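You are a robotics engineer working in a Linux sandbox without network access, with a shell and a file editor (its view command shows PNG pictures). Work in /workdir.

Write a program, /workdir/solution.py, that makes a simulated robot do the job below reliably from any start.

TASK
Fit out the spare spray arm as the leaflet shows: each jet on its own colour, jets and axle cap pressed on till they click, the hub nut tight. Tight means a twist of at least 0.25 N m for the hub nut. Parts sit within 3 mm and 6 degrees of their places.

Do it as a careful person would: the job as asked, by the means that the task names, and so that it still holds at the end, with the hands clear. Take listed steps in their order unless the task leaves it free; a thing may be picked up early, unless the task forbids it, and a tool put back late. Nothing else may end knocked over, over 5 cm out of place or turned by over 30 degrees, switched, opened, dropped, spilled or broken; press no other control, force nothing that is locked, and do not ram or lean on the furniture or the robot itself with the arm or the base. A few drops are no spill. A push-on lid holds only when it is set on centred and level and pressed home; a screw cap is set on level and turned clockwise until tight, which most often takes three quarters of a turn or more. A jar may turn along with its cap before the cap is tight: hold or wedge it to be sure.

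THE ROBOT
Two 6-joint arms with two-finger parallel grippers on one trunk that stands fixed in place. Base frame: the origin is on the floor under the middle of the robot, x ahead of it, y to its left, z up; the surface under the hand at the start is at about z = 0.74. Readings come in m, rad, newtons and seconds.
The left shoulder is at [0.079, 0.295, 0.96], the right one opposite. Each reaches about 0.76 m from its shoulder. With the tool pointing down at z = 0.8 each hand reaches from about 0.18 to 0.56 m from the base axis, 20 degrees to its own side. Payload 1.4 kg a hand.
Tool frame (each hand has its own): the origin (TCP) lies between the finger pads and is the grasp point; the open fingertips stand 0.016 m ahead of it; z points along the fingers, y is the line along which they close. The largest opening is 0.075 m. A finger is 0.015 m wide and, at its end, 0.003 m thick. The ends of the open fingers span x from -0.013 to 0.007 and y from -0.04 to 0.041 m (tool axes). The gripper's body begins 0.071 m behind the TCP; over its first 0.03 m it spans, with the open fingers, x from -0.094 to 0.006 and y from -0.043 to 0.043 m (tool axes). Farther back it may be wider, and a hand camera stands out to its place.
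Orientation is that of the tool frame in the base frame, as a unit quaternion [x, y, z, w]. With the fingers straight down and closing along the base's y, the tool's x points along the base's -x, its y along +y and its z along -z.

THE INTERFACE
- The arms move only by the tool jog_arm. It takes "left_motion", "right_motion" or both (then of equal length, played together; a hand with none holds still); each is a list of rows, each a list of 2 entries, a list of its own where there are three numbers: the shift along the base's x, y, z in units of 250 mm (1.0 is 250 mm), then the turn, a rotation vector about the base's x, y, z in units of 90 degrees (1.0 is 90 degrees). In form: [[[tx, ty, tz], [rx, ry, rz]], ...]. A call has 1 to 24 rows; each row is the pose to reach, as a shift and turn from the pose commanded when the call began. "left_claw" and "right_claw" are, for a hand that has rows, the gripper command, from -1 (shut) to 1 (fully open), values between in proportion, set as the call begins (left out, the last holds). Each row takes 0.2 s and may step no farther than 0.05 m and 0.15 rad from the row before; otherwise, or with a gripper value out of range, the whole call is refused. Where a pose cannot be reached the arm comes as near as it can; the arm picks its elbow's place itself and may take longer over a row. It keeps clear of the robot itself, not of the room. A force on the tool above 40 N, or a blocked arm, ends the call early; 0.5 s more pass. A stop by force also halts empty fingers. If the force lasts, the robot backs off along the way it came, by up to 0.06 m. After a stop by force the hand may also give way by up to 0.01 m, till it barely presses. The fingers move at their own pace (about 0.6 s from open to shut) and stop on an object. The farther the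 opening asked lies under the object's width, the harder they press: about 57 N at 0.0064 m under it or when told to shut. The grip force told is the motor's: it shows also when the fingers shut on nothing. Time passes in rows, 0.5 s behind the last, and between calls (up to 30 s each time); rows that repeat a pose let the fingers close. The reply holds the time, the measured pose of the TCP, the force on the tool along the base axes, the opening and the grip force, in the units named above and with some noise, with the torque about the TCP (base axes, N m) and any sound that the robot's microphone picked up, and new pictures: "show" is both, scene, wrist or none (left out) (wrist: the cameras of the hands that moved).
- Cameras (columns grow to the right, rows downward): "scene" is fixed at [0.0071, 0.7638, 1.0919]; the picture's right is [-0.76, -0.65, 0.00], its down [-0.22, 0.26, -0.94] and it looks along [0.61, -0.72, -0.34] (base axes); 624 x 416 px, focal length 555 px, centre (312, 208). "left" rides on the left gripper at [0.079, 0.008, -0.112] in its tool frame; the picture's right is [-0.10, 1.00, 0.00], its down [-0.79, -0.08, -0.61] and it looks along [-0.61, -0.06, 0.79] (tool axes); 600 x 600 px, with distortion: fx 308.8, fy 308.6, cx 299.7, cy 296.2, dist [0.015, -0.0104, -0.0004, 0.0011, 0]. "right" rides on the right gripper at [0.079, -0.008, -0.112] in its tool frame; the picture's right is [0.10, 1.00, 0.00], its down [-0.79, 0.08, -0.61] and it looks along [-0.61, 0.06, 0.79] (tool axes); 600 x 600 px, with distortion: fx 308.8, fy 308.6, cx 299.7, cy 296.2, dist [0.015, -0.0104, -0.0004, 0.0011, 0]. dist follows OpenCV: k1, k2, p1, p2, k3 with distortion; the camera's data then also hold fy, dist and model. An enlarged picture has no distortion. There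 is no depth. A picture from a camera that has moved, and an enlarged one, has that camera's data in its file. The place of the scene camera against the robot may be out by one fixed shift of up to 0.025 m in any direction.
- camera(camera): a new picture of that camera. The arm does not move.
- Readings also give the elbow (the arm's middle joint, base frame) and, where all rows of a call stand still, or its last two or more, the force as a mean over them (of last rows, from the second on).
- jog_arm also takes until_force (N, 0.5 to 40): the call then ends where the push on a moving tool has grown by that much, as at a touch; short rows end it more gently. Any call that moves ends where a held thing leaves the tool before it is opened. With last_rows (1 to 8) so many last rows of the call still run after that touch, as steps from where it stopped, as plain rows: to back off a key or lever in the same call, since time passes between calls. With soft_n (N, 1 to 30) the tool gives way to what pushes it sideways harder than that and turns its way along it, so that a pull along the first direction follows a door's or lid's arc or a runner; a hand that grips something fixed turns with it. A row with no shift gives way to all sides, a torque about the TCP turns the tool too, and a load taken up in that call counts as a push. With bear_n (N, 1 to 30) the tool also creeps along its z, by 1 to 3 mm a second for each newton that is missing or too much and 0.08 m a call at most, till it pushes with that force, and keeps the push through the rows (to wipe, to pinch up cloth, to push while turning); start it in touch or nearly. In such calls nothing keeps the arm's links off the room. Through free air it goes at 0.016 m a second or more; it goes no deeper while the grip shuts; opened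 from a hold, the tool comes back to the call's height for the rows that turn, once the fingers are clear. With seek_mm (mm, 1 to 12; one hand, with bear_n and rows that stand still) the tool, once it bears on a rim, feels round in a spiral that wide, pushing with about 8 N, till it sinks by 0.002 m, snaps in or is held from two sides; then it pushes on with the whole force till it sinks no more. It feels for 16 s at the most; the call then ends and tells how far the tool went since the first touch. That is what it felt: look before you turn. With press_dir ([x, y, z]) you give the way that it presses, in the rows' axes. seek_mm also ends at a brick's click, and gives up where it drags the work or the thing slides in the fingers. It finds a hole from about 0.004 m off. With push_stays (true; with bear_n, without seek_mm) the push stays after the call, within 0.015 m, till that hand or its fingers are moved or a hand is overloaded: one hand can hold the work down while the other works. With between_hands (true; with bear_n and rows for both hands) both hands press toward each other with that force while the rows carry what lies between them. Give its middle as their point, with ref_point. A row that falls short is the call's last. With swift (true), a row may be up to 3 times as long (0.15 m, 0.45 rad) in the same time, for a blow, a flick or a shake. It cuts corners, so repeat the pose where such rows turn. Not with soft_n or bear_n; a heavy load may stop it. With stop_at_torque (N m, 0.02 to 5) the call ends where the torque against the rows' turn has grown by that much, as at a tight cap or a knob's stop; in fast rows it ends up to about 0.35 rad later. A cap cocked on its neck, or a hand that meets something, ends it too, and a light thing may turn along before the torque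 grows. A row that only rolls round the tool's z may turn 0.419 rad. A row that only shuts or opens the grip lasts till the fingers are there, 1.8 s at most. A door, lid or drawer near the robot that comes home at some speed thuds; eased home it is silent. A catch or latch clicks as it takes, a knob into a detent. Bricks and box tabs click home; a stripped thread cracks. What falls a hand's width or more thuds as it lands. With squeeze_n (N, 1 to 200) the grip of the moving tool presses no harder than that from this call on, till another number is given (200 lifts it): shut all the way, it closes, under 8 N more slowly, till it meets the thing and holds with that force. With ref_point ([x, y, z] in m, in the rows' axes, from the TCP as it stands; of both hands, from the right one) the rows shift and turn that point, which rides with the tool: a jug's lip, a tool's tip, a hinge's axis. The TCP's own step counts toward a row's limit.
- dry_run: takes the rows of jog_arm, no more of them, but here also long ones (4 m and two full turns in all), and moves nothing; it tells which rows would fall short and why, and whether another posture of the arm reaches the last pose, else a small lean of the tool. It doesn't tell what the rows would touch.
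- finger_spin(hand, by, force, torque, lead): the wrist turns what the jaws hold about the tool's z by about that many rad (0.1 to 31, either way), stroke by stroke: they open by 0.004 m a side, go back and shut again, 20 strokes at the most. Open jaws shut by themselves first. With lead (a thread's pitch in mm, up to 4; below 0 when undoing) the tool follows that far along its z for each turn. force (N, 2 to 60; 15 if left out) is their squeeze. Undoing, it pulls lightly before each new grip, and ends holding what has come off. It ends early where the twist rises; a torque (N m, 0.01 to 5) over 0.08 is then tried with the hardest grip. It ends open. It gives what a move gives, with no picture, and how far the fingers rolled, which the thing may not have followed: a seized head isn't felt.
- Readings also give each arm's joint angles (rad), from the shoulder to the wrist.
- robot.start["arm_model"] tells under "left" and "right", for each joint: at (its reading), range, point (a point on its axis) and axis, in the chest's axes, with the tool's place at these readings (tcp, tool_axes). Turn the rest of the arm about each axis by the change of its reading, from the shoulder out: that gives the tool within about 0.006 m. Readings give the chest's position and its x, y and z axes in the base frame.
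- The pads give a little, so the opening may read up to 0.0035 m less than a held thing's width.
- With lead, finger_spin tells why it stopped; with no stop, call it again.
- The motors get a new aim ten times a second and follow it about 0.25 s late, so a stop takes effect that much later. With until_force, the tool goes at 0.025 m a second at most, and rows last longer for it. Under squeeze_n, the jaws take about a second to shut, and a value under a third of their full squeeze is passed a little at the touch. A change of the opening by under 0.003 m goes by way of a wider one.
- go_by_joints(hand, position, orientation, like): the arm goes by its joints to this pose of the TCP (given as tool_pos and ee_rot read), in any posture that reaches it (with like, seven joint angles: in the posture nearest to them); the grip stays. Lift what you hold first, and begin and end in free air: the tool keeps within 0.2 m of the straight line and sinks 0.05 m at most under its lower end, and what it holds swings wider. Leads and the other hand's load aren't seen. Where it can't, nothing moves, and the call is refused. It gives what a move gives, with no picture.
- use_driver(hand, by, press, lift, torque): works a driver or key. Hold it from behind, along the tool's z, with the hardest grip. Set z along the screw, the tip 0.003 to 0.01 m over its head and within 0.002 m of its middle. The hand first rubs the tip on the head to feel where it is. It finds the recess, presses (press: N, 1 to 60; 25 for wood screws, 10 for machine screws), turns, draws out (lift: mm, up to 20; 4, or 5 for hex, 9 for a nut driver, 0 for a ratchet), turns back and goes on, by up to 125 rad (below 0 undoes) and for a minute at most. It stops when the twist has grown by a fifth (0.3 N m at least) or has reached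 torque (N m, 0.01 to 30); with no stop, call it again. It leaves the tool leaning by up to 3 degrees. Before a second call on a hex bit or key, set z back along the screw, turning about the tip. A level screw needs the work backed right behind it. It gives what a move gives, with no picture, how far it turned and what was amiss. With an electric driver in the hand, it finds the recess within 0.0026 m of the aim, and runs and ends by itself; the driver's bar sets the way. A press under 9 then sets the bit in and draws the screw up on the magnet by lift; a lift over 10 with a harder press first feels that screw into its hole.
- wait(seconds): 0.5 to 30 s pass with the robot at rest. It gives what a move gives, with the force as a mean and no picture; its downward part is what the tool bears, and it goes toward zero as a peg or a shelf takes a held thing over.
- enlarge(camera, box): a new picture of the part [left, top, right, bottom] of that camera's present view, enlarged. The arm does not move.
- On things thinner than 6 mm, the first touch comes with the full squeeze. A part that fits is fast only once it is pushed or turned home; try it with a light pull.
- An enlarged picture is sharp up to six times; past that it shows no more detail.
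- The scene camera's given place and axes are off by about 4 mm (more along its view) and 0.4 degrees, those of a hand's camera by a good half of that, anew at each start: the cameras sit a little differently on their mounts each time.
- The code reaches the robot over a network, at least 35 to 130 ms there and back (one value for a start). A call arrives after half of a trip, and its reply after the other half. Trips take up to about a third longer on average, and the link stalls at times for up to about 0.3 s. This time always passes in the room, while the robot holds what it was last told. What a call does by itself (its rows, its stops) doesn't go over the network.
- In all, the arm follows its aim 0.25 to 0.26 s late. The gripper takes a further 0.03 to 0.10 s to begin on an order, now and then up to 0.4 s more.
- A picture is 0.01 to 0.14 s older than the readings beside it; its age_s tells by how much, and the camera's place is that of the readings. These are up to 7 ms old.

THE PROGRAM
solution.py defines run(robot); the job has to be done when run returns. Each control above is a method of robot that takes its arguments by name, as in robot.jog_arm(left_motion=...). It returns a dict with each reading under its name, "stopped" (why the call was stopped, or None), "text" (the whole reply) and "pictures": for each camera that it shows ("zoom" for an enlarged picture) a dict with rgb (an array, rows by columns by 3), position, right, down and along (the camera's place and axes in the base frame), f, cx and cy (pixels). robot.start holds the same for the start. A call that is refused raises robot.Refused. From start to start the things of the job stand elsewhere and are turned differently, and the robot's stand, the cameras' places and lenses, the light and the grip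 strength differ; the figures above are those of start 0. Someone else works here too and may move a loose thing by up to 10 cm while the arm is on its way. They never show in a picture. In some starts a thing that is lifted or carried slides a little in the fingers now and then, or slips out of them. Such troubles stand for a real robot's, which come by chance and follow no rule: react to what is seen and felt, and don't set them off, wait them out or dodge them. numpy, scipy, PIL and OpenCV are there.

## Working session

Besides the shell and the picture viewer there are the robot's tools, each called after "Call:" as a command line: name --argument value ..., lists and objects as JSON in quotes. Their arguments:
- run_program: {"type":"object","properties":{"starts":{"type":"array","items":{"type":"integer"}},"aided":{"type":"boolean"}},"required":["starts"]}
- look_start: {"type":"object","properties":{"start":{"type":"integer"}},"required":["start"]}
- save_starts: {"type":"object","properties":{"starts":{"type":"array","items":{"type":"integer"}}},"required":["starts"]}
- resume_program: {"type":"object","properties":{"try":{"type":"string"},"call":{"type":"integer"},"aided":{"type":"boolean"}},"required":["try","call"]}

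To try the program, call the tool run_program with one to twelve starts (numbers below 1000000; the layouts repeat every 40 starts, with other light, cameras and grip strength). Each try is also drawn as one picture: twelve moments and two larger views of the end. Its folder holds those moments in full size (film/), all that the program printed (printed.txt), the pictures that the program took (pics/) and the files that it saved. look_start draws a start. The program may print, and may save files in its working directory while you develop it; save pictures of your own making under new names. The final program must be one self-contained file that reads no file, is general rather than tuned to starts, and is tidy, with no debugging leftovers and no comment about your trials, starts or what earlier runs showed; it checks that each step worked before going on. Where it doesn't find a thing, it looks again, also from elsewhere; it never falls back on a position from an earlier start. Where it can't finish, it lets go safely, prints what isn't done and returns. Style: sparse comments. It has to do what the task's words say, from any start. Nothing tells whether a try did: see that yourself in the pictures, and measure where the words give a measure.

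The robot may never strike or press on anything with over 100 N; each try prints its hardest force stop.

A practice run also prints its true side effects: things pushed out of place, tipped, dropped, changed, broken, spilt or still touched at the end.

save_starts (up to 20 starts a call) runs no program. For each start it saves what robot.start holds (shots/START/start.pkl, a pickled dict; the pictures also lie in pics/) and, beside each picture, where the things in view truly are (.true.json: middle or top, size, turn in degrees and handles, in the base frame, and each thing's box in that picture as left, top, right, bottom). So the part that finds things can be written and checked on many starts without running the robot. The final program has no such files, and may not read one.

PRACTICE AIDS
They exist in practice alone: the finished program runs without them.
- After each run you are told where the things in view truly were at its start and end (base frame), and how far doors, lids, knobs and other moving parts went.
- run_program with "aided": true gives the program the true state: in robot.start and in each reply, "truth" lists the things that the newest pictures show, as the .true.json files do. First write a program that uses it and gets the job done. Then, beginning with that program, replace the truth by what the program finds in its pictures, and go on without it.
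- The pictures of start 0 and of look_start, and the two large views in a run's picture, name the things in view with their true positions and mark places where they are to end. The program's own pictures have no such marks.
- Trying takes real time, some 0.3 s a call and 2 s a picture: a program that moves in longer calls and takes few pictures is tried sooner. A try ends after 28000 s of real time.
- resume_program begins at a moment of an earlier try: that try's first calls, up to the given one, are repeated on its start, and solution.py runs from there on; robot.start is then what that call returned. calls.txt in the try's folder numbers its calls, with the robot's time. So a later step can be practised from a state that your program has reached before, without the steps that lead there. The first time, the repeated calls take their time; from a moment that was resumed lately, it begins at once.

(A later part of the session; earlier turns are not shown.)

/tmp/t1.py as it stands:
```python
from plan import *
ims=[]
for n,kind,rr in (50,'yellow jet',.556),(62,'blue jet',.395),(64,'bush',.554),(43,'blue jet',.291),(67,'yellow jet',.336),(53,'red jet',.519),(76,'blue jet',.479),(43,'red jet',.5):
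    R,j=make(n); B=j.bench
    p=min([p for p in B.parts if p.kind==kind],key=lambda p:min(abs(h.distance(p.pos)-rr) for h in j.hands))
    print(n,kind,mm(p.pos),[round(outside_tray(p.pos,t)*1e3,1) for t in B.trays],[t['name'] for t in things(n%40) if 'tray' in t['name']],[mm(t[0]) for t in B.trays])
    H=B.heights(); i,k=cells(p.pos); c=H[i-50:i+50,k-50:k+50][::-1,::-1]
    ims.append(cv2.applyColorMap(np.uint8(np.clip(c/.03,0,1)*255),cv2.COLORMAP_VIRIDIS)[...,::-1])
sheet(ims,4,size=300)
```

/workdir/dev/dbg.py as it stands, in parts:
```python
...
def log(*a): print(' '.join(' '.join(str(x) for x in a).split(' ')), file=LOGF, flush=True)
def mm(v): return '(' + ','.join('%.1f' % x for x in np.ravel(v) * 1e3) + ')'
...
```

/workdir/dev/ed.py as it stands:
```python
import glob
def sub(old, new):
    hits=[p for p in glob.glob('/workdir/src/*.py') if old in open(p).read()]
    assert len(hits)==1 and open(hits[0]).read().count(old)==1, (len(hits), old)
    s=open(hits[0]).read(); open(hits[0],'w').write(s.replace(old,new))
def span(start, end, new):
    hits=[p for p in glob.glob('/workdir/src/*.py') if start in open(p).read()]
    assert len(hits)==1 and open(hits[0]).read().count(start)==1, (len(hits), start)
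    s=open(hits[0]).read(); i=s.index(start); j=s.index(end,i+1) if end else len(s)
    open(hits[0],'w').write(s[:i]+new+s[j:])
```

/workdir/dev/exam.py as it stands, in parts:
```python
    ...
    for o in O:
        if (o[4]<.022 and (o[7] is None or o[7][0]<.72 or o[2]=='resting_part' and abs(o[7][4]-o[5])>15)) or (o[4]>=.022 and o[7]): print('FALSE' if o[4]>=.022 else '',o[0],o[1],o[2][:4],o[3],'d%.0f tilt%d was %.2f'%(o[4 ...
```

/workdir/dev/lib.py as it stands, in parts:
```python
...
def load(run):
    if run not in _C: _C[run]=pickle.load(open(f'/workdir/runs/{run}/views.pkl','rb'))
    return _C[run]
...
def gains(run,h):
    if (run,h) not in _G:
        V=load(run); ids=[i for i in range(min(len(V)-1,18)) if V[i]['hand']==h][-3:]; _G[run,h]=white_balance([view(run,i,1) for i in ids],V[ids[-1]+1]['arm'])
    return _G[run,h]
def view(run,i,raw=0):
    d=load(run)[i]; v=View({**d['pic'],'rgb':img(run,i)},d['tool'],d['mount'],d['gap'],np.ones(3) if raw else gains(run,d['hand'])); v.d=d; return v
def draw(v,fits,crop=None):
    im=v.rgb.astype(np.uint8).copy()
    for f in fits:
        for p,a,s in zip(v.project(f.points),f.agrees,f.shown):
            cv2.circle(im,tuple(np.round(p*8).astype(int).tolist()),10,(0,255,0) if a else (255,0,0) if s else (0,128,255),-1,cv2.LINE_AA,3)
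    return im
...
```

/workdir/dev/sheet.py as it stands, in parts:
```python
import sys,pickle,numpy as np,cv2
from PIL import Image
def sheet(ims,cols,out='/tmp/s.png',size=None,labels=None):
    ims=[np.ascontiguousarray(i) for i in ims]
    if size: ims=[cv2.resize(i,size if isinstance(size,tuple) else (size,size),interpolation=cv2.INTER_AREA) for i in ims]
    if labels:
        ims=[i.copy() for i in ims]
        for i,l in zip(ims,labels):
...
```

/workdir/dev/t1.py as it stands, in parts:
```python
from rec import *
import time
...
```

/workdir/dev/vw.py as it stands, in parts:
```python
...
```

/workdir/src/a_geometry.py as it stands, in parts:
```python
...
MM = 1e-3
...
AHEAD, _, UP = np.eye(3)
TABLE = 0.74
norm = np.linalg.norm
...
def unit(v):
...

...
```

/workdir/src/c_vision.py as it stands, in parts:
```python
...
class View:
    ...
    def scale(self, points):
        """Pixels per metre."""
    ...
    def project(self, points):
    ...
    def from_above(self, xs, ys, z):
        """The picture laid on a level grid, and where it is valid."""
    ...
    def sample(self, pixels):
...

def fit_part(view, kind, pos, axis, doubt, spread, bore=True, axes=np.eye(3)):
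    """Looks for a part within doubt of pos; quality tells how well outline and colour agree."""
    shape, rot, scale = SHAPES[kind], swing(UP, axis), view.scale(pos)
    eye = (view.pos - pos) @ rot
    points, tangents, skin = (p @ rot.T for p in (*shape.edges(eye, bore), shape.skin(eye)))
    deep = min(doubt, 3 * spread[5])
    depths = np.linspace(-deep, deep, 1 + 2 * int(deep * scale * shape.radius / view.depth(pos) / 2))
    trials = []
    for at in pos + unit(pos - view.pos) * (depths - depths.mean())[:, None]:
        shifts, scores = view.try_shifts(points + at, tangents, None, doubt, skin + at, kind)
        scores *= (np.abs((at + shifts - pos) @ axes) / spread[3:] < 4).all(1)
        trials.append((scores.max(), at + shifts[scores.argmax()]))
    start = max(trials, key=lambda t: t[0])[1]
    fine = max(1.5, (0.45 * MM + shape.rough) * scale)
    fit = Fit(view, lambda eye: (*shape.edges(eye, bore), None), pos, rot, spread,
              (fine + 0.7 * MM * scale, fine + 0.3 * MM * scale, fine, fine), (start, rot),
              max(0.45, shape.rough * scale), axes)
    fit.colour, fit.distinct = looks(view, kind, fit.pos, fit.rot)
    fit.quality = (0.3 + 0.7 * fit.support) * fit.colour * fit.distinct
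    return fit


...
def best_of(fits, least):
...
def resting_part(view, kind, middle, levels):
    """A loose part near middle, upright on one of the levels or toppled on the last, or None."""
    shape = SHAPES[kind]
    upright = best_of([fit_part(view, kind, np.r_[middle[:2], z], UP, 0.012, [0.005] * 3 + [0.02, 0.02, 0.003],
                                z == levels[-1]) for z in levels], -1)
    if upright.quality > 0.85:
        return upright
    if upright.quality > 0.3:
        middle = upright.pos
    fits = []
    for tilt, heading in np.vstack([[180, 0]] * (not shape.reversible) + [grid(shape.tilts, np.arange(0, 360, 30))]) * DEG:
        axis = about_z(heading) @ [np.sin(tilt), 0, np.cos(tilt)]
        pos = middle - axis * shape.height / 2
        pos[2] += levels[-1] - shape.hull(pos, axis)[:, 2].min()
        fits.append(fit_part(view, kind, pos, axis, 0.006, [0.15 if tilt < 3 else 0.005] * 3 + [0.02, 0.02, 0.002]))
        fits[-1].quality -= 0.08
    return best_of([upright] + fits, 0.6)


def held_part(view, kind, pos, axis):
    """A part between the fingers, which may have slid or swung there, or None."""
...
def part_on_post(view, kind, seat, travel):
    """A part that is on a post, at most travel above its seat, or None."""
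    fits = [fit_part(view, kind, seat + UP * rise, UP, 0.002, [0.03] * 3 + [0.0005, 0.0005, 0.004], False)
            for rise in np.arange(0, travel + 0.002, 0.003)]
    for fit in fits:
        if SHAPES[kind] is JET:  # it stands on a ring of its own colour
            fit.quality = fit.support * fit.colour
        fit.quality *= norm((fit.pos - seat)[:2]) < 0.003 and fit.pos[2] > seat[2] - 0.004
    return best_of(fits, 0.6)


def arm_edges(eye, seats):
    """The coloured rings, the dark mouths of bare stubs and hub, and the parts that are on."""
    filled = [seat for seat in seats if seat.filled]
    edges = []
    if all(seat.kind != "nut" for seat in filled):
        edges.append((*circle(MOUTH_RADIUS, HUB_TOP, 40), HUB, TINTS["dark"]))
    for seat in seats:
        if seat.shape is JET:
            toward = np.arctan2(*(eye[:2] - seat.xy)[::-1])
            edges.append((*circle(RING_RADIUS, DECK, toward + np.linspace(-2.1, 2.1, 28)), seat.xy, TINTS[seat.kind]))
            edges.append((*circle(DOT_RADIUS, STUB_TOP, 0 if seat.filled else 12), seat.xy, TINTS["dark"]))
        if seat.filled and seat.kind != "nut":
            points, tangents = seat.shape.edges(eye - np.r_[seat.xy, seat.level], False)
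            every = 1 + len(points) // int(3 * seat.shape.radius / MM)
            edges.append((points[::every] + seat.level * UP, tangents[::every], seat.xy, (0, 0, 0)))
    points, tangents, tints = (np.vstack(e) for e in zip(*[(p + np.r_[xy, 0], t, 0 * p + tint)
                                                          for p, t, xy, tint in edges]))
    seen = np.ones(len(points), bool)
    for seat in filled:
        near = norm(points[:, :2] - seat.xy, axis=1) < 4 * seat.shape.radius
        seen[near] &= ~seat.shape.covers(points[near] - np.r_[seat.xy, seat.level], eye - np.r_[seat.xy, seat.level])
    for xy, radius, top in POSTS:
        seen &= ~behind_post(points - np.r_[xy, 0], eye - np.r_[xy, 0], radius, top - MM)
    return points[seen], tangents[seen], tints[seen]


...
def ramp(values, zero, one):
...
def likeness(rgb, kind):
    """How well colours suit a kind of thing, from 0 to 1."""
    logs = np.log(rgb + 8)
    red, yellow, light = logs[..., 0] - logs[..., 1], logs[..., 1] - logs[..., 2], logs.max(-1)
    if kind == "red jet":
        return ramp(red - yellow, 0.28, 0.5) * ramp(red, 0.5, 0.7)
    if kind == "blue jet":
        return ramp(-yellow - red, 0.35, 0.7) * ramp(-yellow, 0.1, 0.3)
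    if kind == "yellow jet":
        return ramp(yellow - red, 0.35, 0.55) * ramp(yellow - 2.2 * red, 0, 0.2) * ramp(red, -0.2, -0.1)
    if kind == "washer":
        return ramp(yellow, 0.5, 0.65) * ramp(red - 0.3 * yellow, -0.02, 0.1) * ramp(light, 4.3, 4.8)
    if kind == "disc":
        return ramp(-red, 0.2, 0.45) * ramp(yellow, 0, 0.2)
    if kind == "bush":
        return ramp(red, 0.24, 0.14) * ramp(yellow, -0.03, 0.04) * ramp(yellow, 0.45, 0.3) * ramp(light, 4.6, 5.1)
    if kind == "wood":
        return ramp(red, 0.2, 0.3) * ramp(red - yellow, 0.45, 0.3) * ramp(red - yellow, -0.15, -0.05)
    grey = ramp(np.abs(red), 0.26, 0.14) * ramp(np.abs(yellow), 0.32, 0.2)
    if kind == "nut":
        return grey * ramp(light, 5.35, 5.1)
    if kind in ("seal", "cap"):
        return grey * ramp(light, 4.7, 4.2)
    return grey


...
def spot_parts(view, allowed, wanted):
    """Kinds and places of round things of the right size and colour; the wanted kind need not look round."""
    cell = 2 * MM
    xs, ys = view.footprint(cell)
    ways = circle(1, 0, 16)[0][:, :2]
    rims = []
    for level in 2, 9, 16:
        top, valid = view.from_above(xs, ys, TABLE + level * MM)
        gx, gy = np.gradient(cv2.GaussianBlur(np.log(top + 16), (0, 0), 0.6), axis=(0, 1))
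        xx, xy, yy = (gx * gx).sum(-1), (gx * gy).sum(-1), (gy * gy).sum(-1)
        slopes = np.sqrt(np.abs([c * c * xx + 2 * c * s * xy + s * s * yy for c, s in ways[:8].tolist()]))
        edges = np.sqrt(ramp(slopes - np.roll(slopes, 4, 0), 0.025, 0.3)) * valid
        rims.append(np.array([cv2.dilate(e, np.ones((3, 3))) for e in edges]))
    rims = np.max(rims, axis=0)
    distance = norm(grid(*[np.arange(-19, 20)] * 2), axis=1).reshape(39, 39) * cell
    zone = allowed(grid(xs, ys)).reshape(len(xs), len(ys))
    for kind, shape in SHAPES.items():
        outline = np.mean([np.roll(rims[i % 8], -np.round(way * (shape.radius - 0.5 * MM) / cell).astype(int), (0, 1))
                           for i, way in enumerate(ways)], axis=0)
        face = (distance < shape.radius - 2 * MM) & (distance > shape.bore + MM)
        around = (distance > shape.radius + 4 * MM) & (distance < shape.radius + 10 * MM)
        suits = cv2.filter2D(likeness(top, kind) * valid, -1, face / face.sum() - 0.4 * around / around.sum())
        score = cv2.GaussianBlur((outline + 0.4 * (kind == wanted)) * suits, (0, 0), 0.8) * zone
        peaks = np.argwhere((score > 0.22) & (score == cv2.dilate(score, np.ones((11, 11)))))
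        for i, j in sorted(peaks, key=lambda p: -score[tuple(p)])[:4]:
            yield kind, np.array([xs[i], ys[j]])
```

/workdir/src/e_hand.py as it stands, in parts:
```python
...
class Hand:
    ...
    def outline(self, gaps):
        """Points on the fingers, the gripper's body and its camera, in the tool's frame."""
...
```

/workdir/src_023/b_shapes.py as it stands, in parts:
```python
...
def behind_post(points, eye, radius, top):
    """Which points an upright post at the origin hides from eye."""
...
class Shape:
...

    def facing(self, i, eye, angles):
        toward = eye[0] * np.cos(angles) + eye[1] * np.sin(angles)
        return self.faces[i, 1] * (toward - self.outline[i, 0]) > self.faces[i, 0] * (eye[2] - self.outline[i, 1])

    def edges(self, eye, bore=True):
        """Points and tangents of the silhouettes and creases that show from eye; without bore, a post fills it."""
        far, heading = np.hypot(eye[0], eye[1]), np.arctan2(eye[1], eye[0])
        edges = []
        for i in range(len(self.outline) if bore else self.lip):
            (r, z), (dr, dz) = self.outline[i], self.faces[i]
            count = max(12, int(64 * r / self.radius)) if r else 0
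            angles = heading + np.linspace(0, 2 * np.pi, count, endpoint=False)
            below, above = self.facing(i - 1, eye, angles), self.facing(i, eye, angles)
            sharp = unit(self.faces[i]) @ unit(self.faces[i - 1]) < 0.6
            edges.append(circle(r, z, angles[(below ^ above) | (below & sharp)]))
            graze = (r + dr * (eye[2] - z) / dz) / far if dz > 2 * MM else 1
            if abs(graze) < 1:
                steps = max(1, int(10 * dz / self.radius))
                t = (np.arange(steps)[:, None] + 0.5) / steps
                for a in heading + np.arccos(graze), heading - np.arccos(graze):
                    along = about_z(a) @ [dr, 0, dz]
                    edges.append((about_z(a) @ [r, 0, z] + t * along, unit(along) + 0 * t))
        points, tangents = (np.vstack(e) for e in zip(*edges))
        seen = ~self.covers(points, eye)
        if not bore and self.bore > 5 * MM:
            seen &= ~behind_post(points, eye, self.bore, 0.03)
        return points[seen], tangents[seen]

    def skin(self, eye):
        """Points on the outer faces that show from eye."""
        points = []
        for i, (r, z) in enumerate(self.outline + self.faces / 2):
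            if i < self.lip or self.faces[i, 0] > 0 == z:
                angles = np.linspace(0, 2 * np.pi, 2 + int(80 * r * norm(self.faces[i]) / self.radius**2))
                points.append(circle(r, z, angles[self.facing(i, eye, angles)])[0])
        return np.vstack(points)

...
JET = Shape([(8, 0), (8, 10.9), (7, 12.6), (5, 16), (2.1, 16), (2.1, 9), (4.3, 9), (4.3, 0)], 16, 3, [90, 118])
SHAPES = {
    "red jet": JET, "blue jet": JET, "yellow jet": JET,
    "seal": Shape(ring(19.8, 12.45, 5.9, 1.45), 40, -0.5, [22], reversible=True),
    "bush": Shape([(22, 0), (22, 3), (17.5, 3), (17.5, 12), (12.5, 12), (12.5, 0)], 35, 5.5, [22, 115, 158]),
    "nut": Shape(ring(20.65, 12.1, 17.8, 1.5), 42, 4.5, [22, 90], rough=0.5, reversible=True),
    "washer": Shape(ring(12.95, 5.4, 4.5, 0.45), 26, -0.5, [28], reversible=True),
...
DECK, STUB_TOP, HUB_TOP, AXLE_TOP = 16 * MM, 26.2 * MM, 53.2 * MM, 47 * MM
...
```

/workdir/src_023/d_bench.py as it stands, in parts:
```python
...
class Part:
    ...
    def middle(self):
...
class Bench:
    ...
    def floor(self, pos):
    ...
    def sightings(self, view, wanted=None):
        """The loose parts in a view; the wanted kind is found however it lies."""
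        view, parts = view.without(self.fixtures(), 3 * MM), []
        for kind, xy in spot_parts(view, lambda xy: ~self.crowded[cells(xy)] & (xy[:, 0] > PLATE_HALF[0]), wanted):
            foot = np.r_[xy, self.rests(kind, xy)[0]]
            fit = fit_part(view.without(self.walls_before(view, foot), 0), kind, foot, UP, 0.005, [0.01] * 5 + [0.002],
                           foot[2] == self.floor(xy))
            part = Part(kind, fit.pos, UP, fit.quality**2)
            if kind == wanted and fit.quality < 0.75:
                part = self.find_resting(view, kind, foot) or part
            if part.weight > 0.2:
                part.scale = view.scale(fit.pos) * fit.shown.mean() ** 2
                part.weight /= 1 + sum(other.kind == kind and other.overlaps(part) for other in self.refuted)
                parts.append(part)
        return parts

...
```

```bash
cd /workdir; export OMP_NUM_THREADS=1 OPENBLAS_NUM_THREADS=1; python3 dev/vw.py 4 300 023_start24:163 023_start38:135,136,115 014_start7:118 023_start22:130 023_start9:132 023_start19:37 023_start33:37,40 023_start36:25 023_start3:132
```

```text
(no output)
```

View /tmp/s.png

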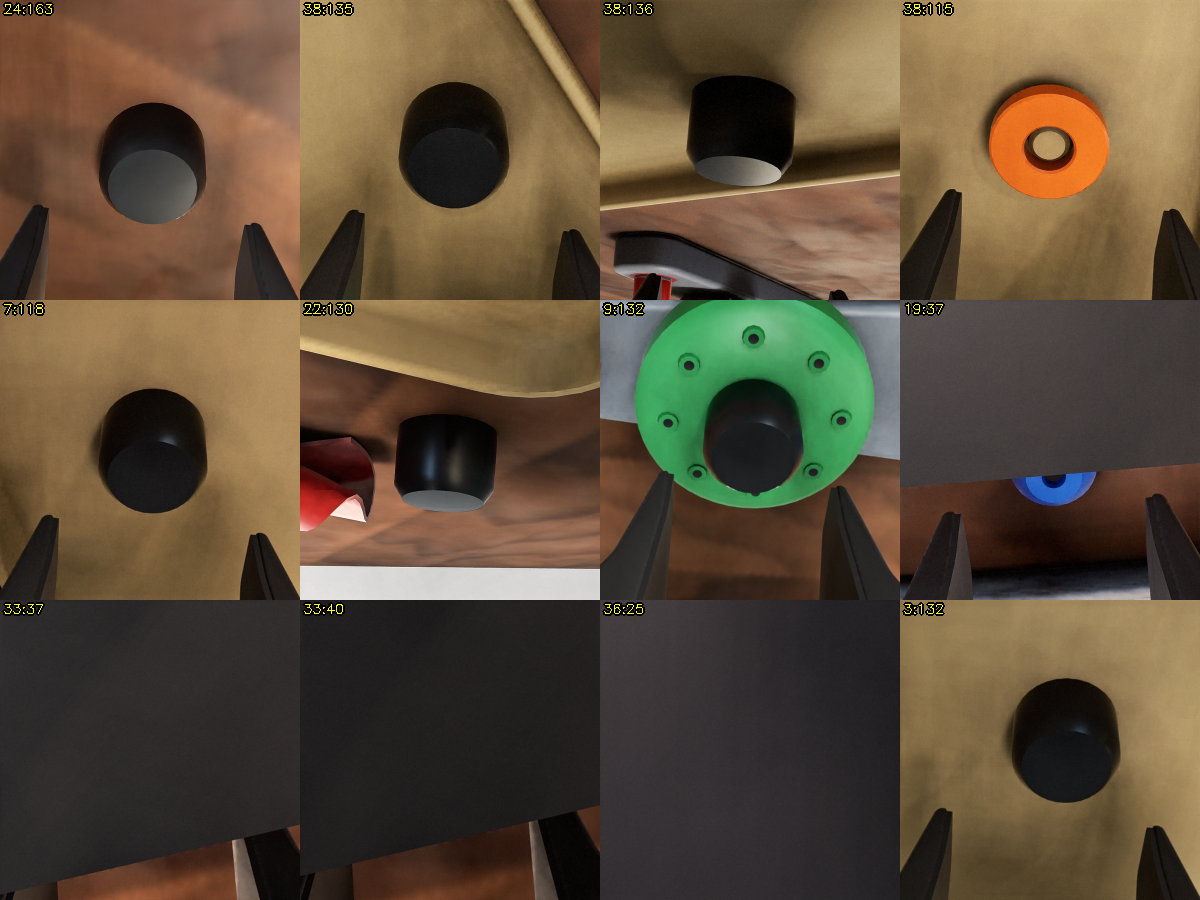

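```bash
cd /workdir/dev; export OMP_NUM_THREADS=1 OPENBLAS_NUM_THREADS=1
cat > t2.py <<'EOF'
from t1 import *
for run,i in [('014_start7',118),('023_start24',163),('023_start38',135),('023_start38',136),('023_start38',115),('023_start22',130)]:
    F=[f for f in pickle.load(open(f'/workdir/runs/{run}/fits.pkl','rb')) if f[1]==i][0]; kind=F[2]; middle,levels=F[6]; v=view(run,i)
    for z in levels:
        f=fit_part(v,kind,np.r_[middle[:2],z],UP,.012,[.005]*3+[.02,.02,.003],z==levels[-1])
        sk=SHAPES[kind].skin((v.pos-f.pos)@f.rot); px=v.sample(v.project(sk@f.rot.T+f.pos))
        print(run,i,kind,z,mm(middle),mm(f.pos),'s%.2f c%.2f d%.2f'%(f.support,f.colour,f.distinct),len(sk))
    if kind=='cap': print(' ',[(int(s[2]*1e3),)+tuple(p.astype(int).tolist())+(round(float(l),1),) for s,p,l in list(zip(sk,px,likeness(px,kind)))[::7]])
EOF
python3 t2.py
```

```text
014_start7 118 cap 0.744 [ 498.4 -333.5  750.3] [ 499.  -333.3  743.3] s0.90 c0.72 d1.00 88
  [(6, 92, 75, 48, 0.0), (6, 29, 21, 13, 0.0), (6, 17, 14, 9, 0.4), (6, 15, 9, 6, 0.0), (6, 14, 8, 5, 0.0), (6, 29, 22, 8, 0.0), (13, 97, 81, 54, 0.0), (13, 30, 31, 31, 1.0), (13, 30, 21, 12, 0.0), (15, 27, 27, 30, 1.0), (15, 25, 25, 29, 1.0), (15, 23, 25, 26, 1.0), (15, 31, 30, 32, 1.0)]
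023_start24 163 cap 0.74 [384.2 -93.3 747.5] [387.4 -90.9 740. ] s0.96 c0.49 d1.00 90
  [(6, 73, 48, 36, 0.0), (6, 29, 17, 11, 0.0), (6, 16, 10, 8, 0.0), (6, 20, 12, 12, 0.0), (6, 18, 10, 9, 0.0), (6, 28, 15, 9, 0.0), (13, 137, 110, 94, 0.0), (13, 23, 21, 21, 1.0), (13, 23, 17, 15, 0.4), (15, 73, 72, 72, 0.6), (15, 87, 84, 81, 0.3), (15, 62, 61, 60, 0.9), (15, 59, 59, 61, 0.9)]
023_start38 135 cap 0.744 [ 346.8 -270.1  750.1] [ 346.2 -269.3  743. ] s0.95 c0.61 d1.00 93
  [(6, 76, 59, 36, 0.0), (6, 36, 28, 16, 0.0), (6, 17, 11, 4, 0.0), (6, 15, 12, 5, 0.0), (6, 19, 12, 4, 0.0), (6, 43, 30, 16, 0.0), (13, 110, 92, 61, 0.0), (13, 11, 11, 7, 1.0), (13, 25, 20, 12, 0.0), (13, 85, 73, 50, 0.0), (15, 23, 25, 24, 1.0), (15, 26, 25, 26, 1.0), (15, 23, 23, 23, 1.0), (15, 26, 26, 26, 1.0)]
023_start38 136 cap 0.744 [ 342.7 -267.6  755.8] [ 346.1 -266.4  744.5] s1.00 c0.55 d1.00 82
  [(6, 111, 93, 62, 0.0), (6, 13, 8, 1, 0.0), (6, 5, 4, 0, 0.0), (6, 2, 1, 0, 1.0), (6, 3, 4, 1, 0.5), (6, 11, 4, 2, 0.0), (13, 68, 61, 50, 0.7), (13, 21, 20, 17, 1.0), (15, 72, 71, 66, 0.6), (15, 140, 134, 122, 0.0), (15, 111, 108, 97, 0.0), (15, 64, 63, 60, 0.8)]
023_start38 115 washer 0.752 [ 481.1 -269.9  754.4] [ 480.6 -270.5  753.1] s0.67 c1.00 d0.80 47
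023_start38 115 washer 0.744 [ 481.1 -269.9  754.4] [ 484.5 -270.1  744.8] s0.66 c1.00 d0.70 47
023_start22 130 cap 0.74 [ 647.6 -612.5  741.6] [ 651.  -622.8  734. ] s1.00 c0.64 d1.00 83
  [(6, 58, 40, 31, 0.0), (6, 8, 7, 6, 1.0), (6, 11, 9, 9, 1.0), (6, 6, 5, 4, 1.0), (6, 12, 9, 10, 0.9), (6, 8, 3, 3, 0.0), (13, 124, 122, 123, 0.0), (13, 22, 26, 31, 1.0), (15, 100, 104, 107, 0.0), (15, 86, 91, 93, 0.2), (15, 99, 103, 105, 0.0), (15, 108, 111, 115, 0.0)]
```

```bash
cd /workdir/dev; export OMP_NUM_THREADS=1 OPENBLAS_NUM_THREADS=1
cat > t3.py <<'EOF'
from t1 import *
run,i='023_start38',115
F=[f for f in pickle.load(open(f'/workdir/runs/{run}/fits.pkl','rb')) if f[1]==i][0]; kind=F[2]; middle,levels=F[6]; v=view(run,i); ims=[]
print(gains(run,'right'),v.scale(middle))
for z in levels:
    f=fit_part(v,kind,np.r_[middle[:2],z],UP,.012,[.005]*3+[.02,.02,.003],z==levels[-1]); ims.append(draw(v,[f]))
ims.append(np.uint8(255*likeness(v.rgb,'washer'))[...,None].repeat(3,2))
print(v.rgb[50,50],v.rgb[300,50],v.sample(v.project(f.pos+[[0.009,0,0.004]])))
sheet(ims,3,size=500)
EOF
python3 t3.py; grep -n "washer" ../runs/023_start38/log.txt | cut -c1-200 | head -12
```

```text
[1.   1.02 1.05] 9118.925498908824
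[169.   144.21  95.46] [126.   105.34  66.08] [[237.51 119.87  35.79]]
39:survey  = None [seal(384.6,351.2,750.6) w1.00 disc(393.9,-305.4,743.2) w0.99 blue jet(493.0,277.5,739.9) w0.91 yellow jet(314.2,321.9,744.2) w0.87 red jet(247.4,163.7,740.5) w0.87 nut(283.0,236.6,7
645:>fill seat[washer -150] t749 c513
646: plan_pick washer(481.4,-267.5,752.1) w0.83 seat[washer -150] = [R (y4 l5 s0.0 r0) None] 
649: resting_part v115 washer (481.1,-269.9,754.4) [0.752 0.744] = fit(481.7,-271.0,750.3)(-0.43,0.17,0.89) s0.62 n58 q0.65 
650: plan_pick washer(481.7,-271.0,750.3)(-0.43,0.17,0.89) w1.00 seat[washer -150] [R (y4 l5 s0.0 r0)] = [R (y339 l5 s0.0 r0) -0.390] 
652: resting_part v116 washer (480.7,-270.6,752.3) [0.752 0.744] = fit(479.4,-270.3,753.2)(-0.00,0.00,1.00) s1.00 n57 q1.00 
653: plan_pick washer(479.4,-270.3,753.2) w1.00 seat[washer -150] [R (y339 l5 s0.0 r0)] = [R (y6 l5 s0.0 r0) None] 
655: resting_part v117 washer (479.4,-270.3,755.4) [0.752 0.744] = fit(479.4,-268.4,753.0)(-0.00,-0.00,1.00) s1.00 n57 q1.00 
656: plan_pick washer(479.4,-268.4,753.0) w1.00 seat[washer -150] [R (y6 l5 s0.0 r0)] = [R (y6 l5 s0.0 r0) None] 
657: >pick R washer(479.4,-268.4,753.0) w1.00 (y6 l5 s0.0 r0) t762 c521
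666:  held_part v118 washer (447.4,-99.0,803.6) (-2.5,-4.7,1000.0) = fit(446.0,-99.4,803.8)(-0.00,-0.01,1.00) s0.98 n65 q0.99 
667: measure_load R = None washer(1.4,0.1,14.1)(-0.09,-0.00,-1.00) w1.00
```

View /tmp/s.png

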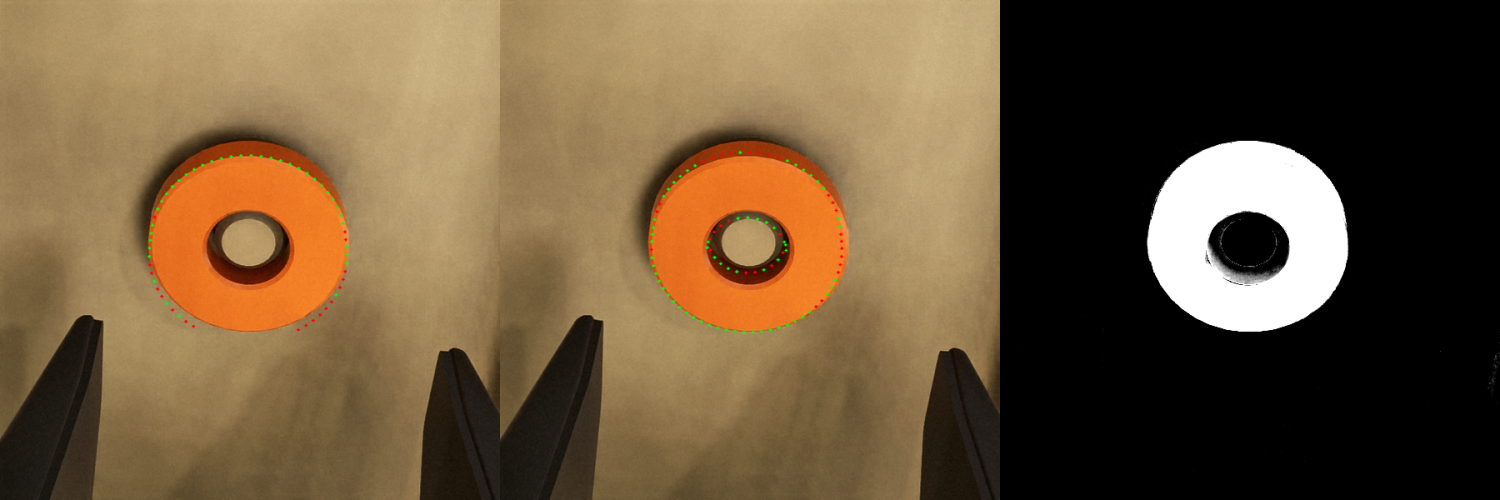

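```bash
cd /workdir/dev; export OMP_NUM_THREADS=1 OPENBLAS_NUM_THREADS=1
cat > /tmp/e1.py <<'EOF'
import sys; sys.path.insert(0,'/workdir/dev')
from ed import *
span('    def facing(self, i, eye, angles):','        far, heading = np.hypot','''    def facing(self, i, eye, angles):
        """How squarely a face looks at eye, as a cosine."""
        (r, z), (dr, dz) = self.outline[i], unit(self.faces[i])
        return (dz * (eye[0] * np.cos(angles) + eye[1] * np.sin(angles) - r) - dr * (eye[2] - z)) / norm(eye)

    def edges(self, eye, post=0.0):
        """Points and tangents of the silhouettes and creases that show from eye; a post that high may fill the bore."""
''')
sub('range(len(self.outline) if bore else self.lip)','range(self.lip if post else len(self.outline))')
sub('below, above = self.facing(i - 1, eye, angles), self.facing(i, eye, angles)','below, above = self.facing(i - 1, eye, angles) > 0, self.facing(i, eye, angles) > 0')
sub('''        if not bore and self.bore > 5 * MM:
            seen &= ~behind_post(points, eye, self.bore, 0.03)''','''        if post and self.bore > 5 * MM:
            seen &= ~behind_post(points, eye, self.bore, post)''')
sub('angles[self.facing(i, eye, angles)])[0])','angles[self.facing(i, eye, angles) > 0.25])[0])')
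sub('def fit_part(view, kind, pos, axis, doubt, spread, bore=True, axes=np.eye(3)):','def fit_part(view, kind, pos, axis, doubt, spread, post=0.0, axes=np.eye(3)):')
sub('(*shape.edges(eye, bore), shape.skin(eye))','(*shape.edges(eye, post), shape.skin(eye))')
sub('(*shape.edges(eye, bore), None)','(*shape.edges(eye, post), None)')
sub('z == levels[-1]) for z in levels], -1)','z - levels[-1]) for z in levels], -1)')
sub('[0.0005, 0.0005, 0.004], False)','[0.0005, 0.0005, 0.004], 0.03)')
sub('seat.shape.edges(eye - np.r_[seat.xy, seat.level], False)','seat.shape.edges(eye - np.r_[seat.xy, seat.level], 0.03)')
sub('foot[2] == self.floor(xy))','foot[2] - self.floor(xy))')
sub('''    logs = np.log(rgb + 8)
    red, yellow, light =''','''    black = kind in ("seal", "cap")  # these take on the hue of what they mirror
    logs = np.log(rgb + (40 if black else 8))
    red, yellow, light =''')
sub('''    if kind in ("seal", "cap"):
        return grey * ramp(light, 4.7, 4.2)''','''    if black:
        return grey * ramp(light, 5.05, 4.6)''')
EOF
python3 /tmp/e1.py; time python3 exam.py 014,023 2>&1 | cut -c1-150 | head -60
```

```text
rest red jet 55 none 0 low [0.88 0.89 0.9  0.94 0.95] moved [0.26 0.14]
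rest blue jet 72 none 5 low [0.93 0.95 0.96 0.96 0.97] moved [0.15 0.11]
rest yellow jet 47 none 0 low [0.96 0.96 0.97 0.97 0.97] moved [0.13 0.12]
rest seal 23 none 0 low [1. 1. 1. 1. 1.] moved [0.12 0.11]
rest bush 25 none 0 low [0.8  0.83 0.84 0.91 0.91] moved [0.04 0.02]
rest nut 15 none 0 low [0.93 0.95 0.95 0.96 0.96] moved [0.14 0.04]
rest washer 17 none 0 low [0.78 0.89 0.96 0.99 0.99] moved [1.04 0.45]
rest disc 18 none 0 low [0.76 0.96 0.96 0.97 0.97] moved [0.06 0.02]
rest cap 25 none 0 low [0.91 0.91 0.93 0.93 0.94] moved [15.46 13.74]
held red jet 40 none 0 low [0.73 0.73 0.81 0.83 0.86] moved [0.06 0.04]
held blue jet 62 none 0 low [0.84 0.85 0.86 0.88 0.88] moved [0.05 0.03]
held yellow jet 43 none 0 low [0.77 0.78 0.85 0.88 0.9 ] moved [8.41 0.02]
held seal 26 none 0 low [0.86 0.86 0.88 0.89 0.89] moved [0.01 0.01]
held bush 15 none 0 low [0.78 0.84 0.86 0.87 0.87] moved [0.03 0.03]
held nut 15 none 0 low [0.93 0.99 1.   1.   1.  ] moved [0.04 0.02]
held washer 19 none 0 low [0.94 0.96 0.97 0.97 0.97] moved [0.1  0.08]
held disc 16 none 0 low [0.86 0.91 0.91 0.96 0.96] moved [0.01 0.01]
held cap 14 none 0 low [0.92 0.94 0.96 0.97 0.97] moved [0.01 0.  ]
part red jet 40 none 0 low [0.86 0.87 0.88 0.92 0.94] moved [0.07 0.06]
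part blue jet 59 none 0 low [0.91 0.91 0.92 0.92 0.92] moved [0.08 0.07]
part yellow jet 41 none 0 low [0.87 0.87 0.89 0.89 0.89] moved [0.14 0.14]
part seal 17 none 0 low [0.78 0.8  0.81 0.85 0.89] moved [0.06 0.05]
part bush 15 none 0 low [0.79 0.86 0.9  0.91 0.92] moved [0.08 0.05]
part nut 60 none 0 low [0.97 1.   1.   1.   1.  ] moved [1.82 0.5 ]
part washer 15 none 0 low [0.96 0.99 0.99 0.99 1.  ] moved [0.07 0.03]
part disc 15 none 0 low [0.9  0.99 0.99 0.99 0.99] moved [0.02 0.01]
part cap 13 none 0 low [0.91 0.93 0.94 0.94 0.94] moved [0.05 0.01]
 014_start19 39 rest blue jet d4 tilt0 was 0.00 None
 023_start19 37 rest blue jet d2 tilt0 was 0.00 None
 023_start33 37 rest blue jet d3 tilt0 was 0.00 None
 023_start33 40 rest blue jet d3 tilt0 was 0.00 None
 023_start36 25 rest blue jet d0 tilt0 was 0.00 None
real	1m3.126s
user	2m1.919s
sys	0m0.773s
```

```bash
cd /workdir/dev; export OMP_NUM_THREADS=1 OPENBLAS_NUM_THREADS=1
sed -i 's/o\[7\]\[0\]<.72 or/o[7][0]<.8 or o[7][5]>.003 or/' exam.py
cat > /tmp/e1.py <<'EOF'
import sys; sys.path.insert(0,'/workdir/dev')
from ed import *
span('    upright = best_of([fit_part(view, kind, np.r_[middle[:2], z], UP, 0.012','    fits = []\n    for tilt','''    fits = []
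    for doubt in 0.012, 0.004:
        fits += [fit_part(view, kind, np.r_[middle[:2], z], UP, doubt, [0.005] * 3 + [0.02, 0.02, 0.003], z - levels[-1])
                 for z in levels]
        upright = best_of(fits, 0.3)
        if upright is None:
            break
        if upright.quality > 0.9:
            return upright
        middle = upright.pos
''')
sub('''        middle = upright.pos
    fits = []
''','''        middle = upright.pos
''')
sub('return best_of([upright] + fits, 0.6)','return best_of(fits, 0.6)')
EOF
python3 /tmp/e1.py; time python3 exam.py 014,023 2>&1 | cut -c1-150 | grep -v '^part\|^held' | head -60
```

```text
rest red jet 55 none 0 low [0.87 0.89 0.9  0.94 0.95] moved [0.2  0.14]
rest blue jet 72 none 5 low [0.93 0.95 0.96 0.96 0.97] moved [0.15 0.11]
rest yellow jet 47 none 0 low [0.96 0.96 0.97 0.97 0.97] moved [0.13 0.12]
rest seal 23 none 0 low [1. 1. 1. 1. 1.] moved [0.12 0.11]
rest bush 25 none 0 low [0.8  0.83 0.84 0.91 0.91] moved [0.04 0.02]
rest nut 15 none 0 low [0.93 0.95 0.95 0.96 0.96] moved [0.14 0.04]
rest washer 17 none 0 low [0.96 0.99 0.99 0.99 0.99] moved [3.7  0.45]
rest disc 18 none 0 low [0.76 0.96 0.96 0.97 0.97] moved [0.06 0.02]
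rest cap 25 none 0 low [0.91 0.91 0.93 0.93 0.94] moved [15.46 13.74]
 014_start11 45 held yellow jet d1 tilt0 was 0.77 [0.77 1.   0.97 0.83 0.31]
 014_start13 85 part seal d1 tilt0 was 0.78 [0.78 0.92 1.   0.83 0.48]
 014_start13 91 part bush d2 tilt0 was 0.89 [0.79 0.83 0.9  1.   0.38]
 014_start19 39 rest blue jet d4 tilt0 was 0.00 None
 014_start22 122 rest bush d1 tilt180 was 0.79 [  0.8    0.82   1.     1.   179.82]
 014_start36 20 held red jet d1 tilt0 was 0.73 [0.73 0.96 1.   0.75 0.25]
 014_start7 71 held bush d2 tilt1 was 0.84 [0.78 0.68 1.   1.   0.44]
 014_start7 118 rest cap d1 tilt0 was 0.61 [0.93 0.9  1.   1.   0.01]
 023_start11 44 held yellow jet d1 tilt0 was 0.79 [0.78 0.78 0.97 1.   3.27]
 023_start19 37 rest blue jet d2 tilt0 was 0.00 None
 023_start33 37 rest blue jet d3 tilt0 was 0.00 None
 023_start33 40 rest blue jet d3 tilt0 was 0.00 None
 023_start33 101 held red jet d1 tilt1 was 0.72 [0.73 0.96 1.   0.75 0.75]
 023_start36 25 rest blue jet d0 tilt0 was 0.00 None
 023_start37 110 rest disc d0 tilt0 was 0.75 [0.76 0.66 1.   1.   0.05]
 023_start38 115 rest washer d0 tilt0 was 0.65 [0.99 0.99 1.   1.   0.04]
 023_start38 135 rest cap d4 tilt0 was 0.66 [0.96 0.95 1.   1.   0.04]
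 023_start38 136 rest cap d1 tilt0 was 0.61 [1.   1.   1.   1.   0.13]
 023_start38 139 rest cap d1 tilt0 was 0.64 [0.98 0.98 1.   1.   0.06]
real	1m2.062s
user	1m58.744s
sys	0m0.750s
```

```bash
cd /workdir/dev; export OMP_NUM_THREADS=1 OPENBLAS_NUM_THREADS=1
cat > rf.py <<'EOF'
# rf.py COLS SIZE run:ids  refit close views with present code and draw
from t1 import *
ims=[];labels=[]
for a in sys.argv[3:]:
    run,ids=a.split(':'); F=pickle.load(open(f'/workdir/runs/{run}/fits.pkl','rb'))
    for i in map(int,ids.split(',')):
        tag,_,kind,pos,rot,q,a=[f for f in F if f[1]==i][0]; v=view(run,i); f=globals()[tag](v,kind,*a)
        print(run,i,tag,kind,'expected',mm(a[0]),'was',pos is not None and mm(pos),'now',f and (mm(f.pos),f.rot[:,2],np.array([f.quality,f.support,f.colour,f.distinct])))
        ims.append(draw(v,[f] if f else [])); labels.append('%s:%d'%(run,i))
sheet(ims,int(sys.argv[1]),size=int(sys.argv[2]),labels=labels)
EOF
python3 rf.py 4 400 014_start11:45 023_start11:44 023_start37:110 023_start33:101;  grep -n -A8 "held_part v44" ../runs/023_start11/log.txt | cut -c1-170
```

```text
014_start11 45 held_part yellow jet expected [ 391.4 -197.7  778.7] was [ 391.  -197.6  778.9] now (array([ 391. , -197.6,  778.9]), array([-0.01,  0.  ,  1.  ]), array([0.77, 1.  , 0.97, 0.83]))
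023_start11 44 held_part yellow jet expected [ 391.8 -196.7  779.6] was [ 387.5 -197.1  783.4] now (array([ 393.9, -196.3,  778. ]), array([-0.06,  0.01,  1.  ]), array([0.78, 0.78, 0.97, 1.  ]))
023_start37 110 resting_part disc expected [ 197.4 -176.   749.2] was [ 197.8 -175.8  741.7] now (array([ 197.8, -175.8,  741.7]), array([ 0., -0.,  1.]), array([0.76, 0.66, 1.  , 1.  ]))
023_start33 101 held_part red jet expected [ 371.1 -290.4  780.3] was [ 371.  -290.1  780.7] now (array([ 371. , -290.1,  780.7]), array([0.  , 0.01, 1.  ]), array([0.73, 0.96, 1.  , 0.75]))
195:  held_part v44 yellow jet (391.8,-196.7,779.6) (0.1,-2.0,1000.0) = fit(387.5,-197.1,783.4)(0.11,0.02,0.99) s0.76 n59 q0.79 
196- measure_load R = None yellow jet(4.6,0.1,15.6)(-0.11,0.01,-0.99) w1.00
197- sight_arm v45 = [(397.3,-137.0,740.1) R(0.0,-0.0,-1.1)] 
198-	 r 240.9 n1 (393.1,-196.7,793.8) (7.3,5.9) lag(0.3,-0.6,-0.5) (0.2,0.5,-0.1) F(5.8,1.6,-1.7) M(0.02,0.00,0.02) gap(14.9)   
199-  held_part v46 yellow jet (390.2,-197.0,777.8) (9.2,-4.0,999.9) = fit(390.2,-196.9,778.6)(-0.03,-0.01,1.00) s0.83 n65 q0.88 
200- measure_load R = None yellow jet(4.5,0.1,14.9)(-0.07,0.00,-1.00) w1.00
201- sight_arm v47 = [(396.9,-135.8,740.4) R(-0.0,-0.0,-1.0)] 
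202-	 r 241.9 n1 (393.1,-195.5,792.2) (7.4,6.0) lag(0.4,-0.1,0.1) (0.2,0.4,0.1) F(2.8,-0.9,-0.3) M(0.06,0.05,0.02) gap(14.9)   
203-	 r 242.7 n1 (392.6,-194.8,790.7) (7.6,6.3) lag(0.1,0.7,0.6) (0.2,0.2,0.3) F(3.5,0.8,0.2) M(0.05,0.06,0.04) gap(14.9)   
```

View /tmp/s.png

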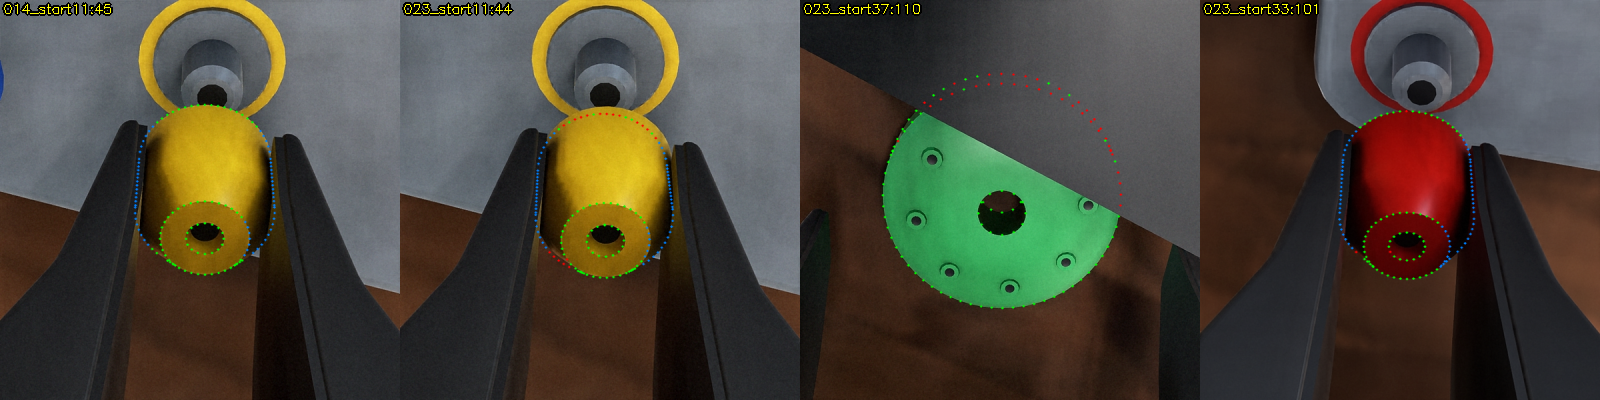

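```bash
cd /workdir/dev; export OMP_NUM_THREADS=1 OPENBLAS_NUM_THREADS=1
cat > /tmp/e1.py <<'EOF'
import sys; sys.path.insert(0,'/workdir/dev')
from ed import *
sub('''    fit.quality = (0.3 + 0.7 * fit.support) * fit.colour * fit.distinct
''','''    over_own_colour = shape is JET and pos[2] > TABLE + DECK - 3 * MM
    fit.quality = fit.colour * (fit.support if over_own_colour else (0.3 + 0.7 * fit.support) * fit.distinct)
''')
sub('''        if SHAPES[kind] is JET:  # it stands on a ring of its own colour
            fit.quality = fit.support * fit.colour
''','')
sub('''    rims = []
    for level in 2, 9, 16:
        top, valid = view.from_above(xs, ys, TABLE + level * MM)
''','''    rims, layers = [], [view.from_above(xs, ys, TABLE + level * MM) for level in (2, 9, 16)]
    for top, valid in layers:
''')
sub('''        suits = cv2.filter2D(likeness(top''','''        top, valid = layers[2 if shape.reversible else 1]
        suits = cv2.filter2D(likeness(top''')
sub('kind, foot, UP, 0.005, [0.01] * 5 + [0.002],','kind, foot, UP, 0.009, [0.01] * 5 + [0.002],')
sub('ramp(yellow, -0.03, 0.04) * ramp(yellow, 0.45, 0.3)','ramp(yellow + 0.06 * ramp(light, 5.4, 5.52), -0.03, 0.04) * ramp(yellow, 0.45, 0.3)')
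sub('return grey * ramp(light, 5.35, 5.1)','return grey * ramp(light, 5.5, 5.2)')
EOF
python3 /tmp/e1.py; time python3 rec.py 023
```

```text
red jet 44 miss 0 <.45 0 med 0.93 false [0.5  0.4  0.36 0.34 0.33 0.31 0.26 0.25 0.25]
blue jet 65 miss 0 <.45 0 med 0.95 false []
yellow jet 35 miss 0 <.45 0 med 0.91 false [0.23 0.21 0.21]
seal 30 miss 1 <.45 1 med 0.98 false [0.57 0.55 0.54 0.53 0.52 0.52 0.49 0.49 0.49]
bush 28 miss 0 <.45 0 med 0.88 false [0.35 0.33 0.33 0.32 0.32 0.32 0.25 0.24 0.24]
nut 28 miss 0 <.45 0 med 0.92 false [0.84 0.76 0.75 0.72 0.71 0.7  0.69 0.69 0.69]
washer 25 miss 2 <.45 3 med 0.88 false []
disc 6 miss 0 <.45 0 med 0.95 false [0.75 0.38 0.36 0.33 0.31 0.22 0.22 0.21]
cap 19 miss 0 <.45 0 med 0.93 false [0.65 0.64 0.62 0.6  0.59 0.59 0.58 0.57 0.57]
real	0m37.236s
user	1m12.577s
sys	0m0.384s
```

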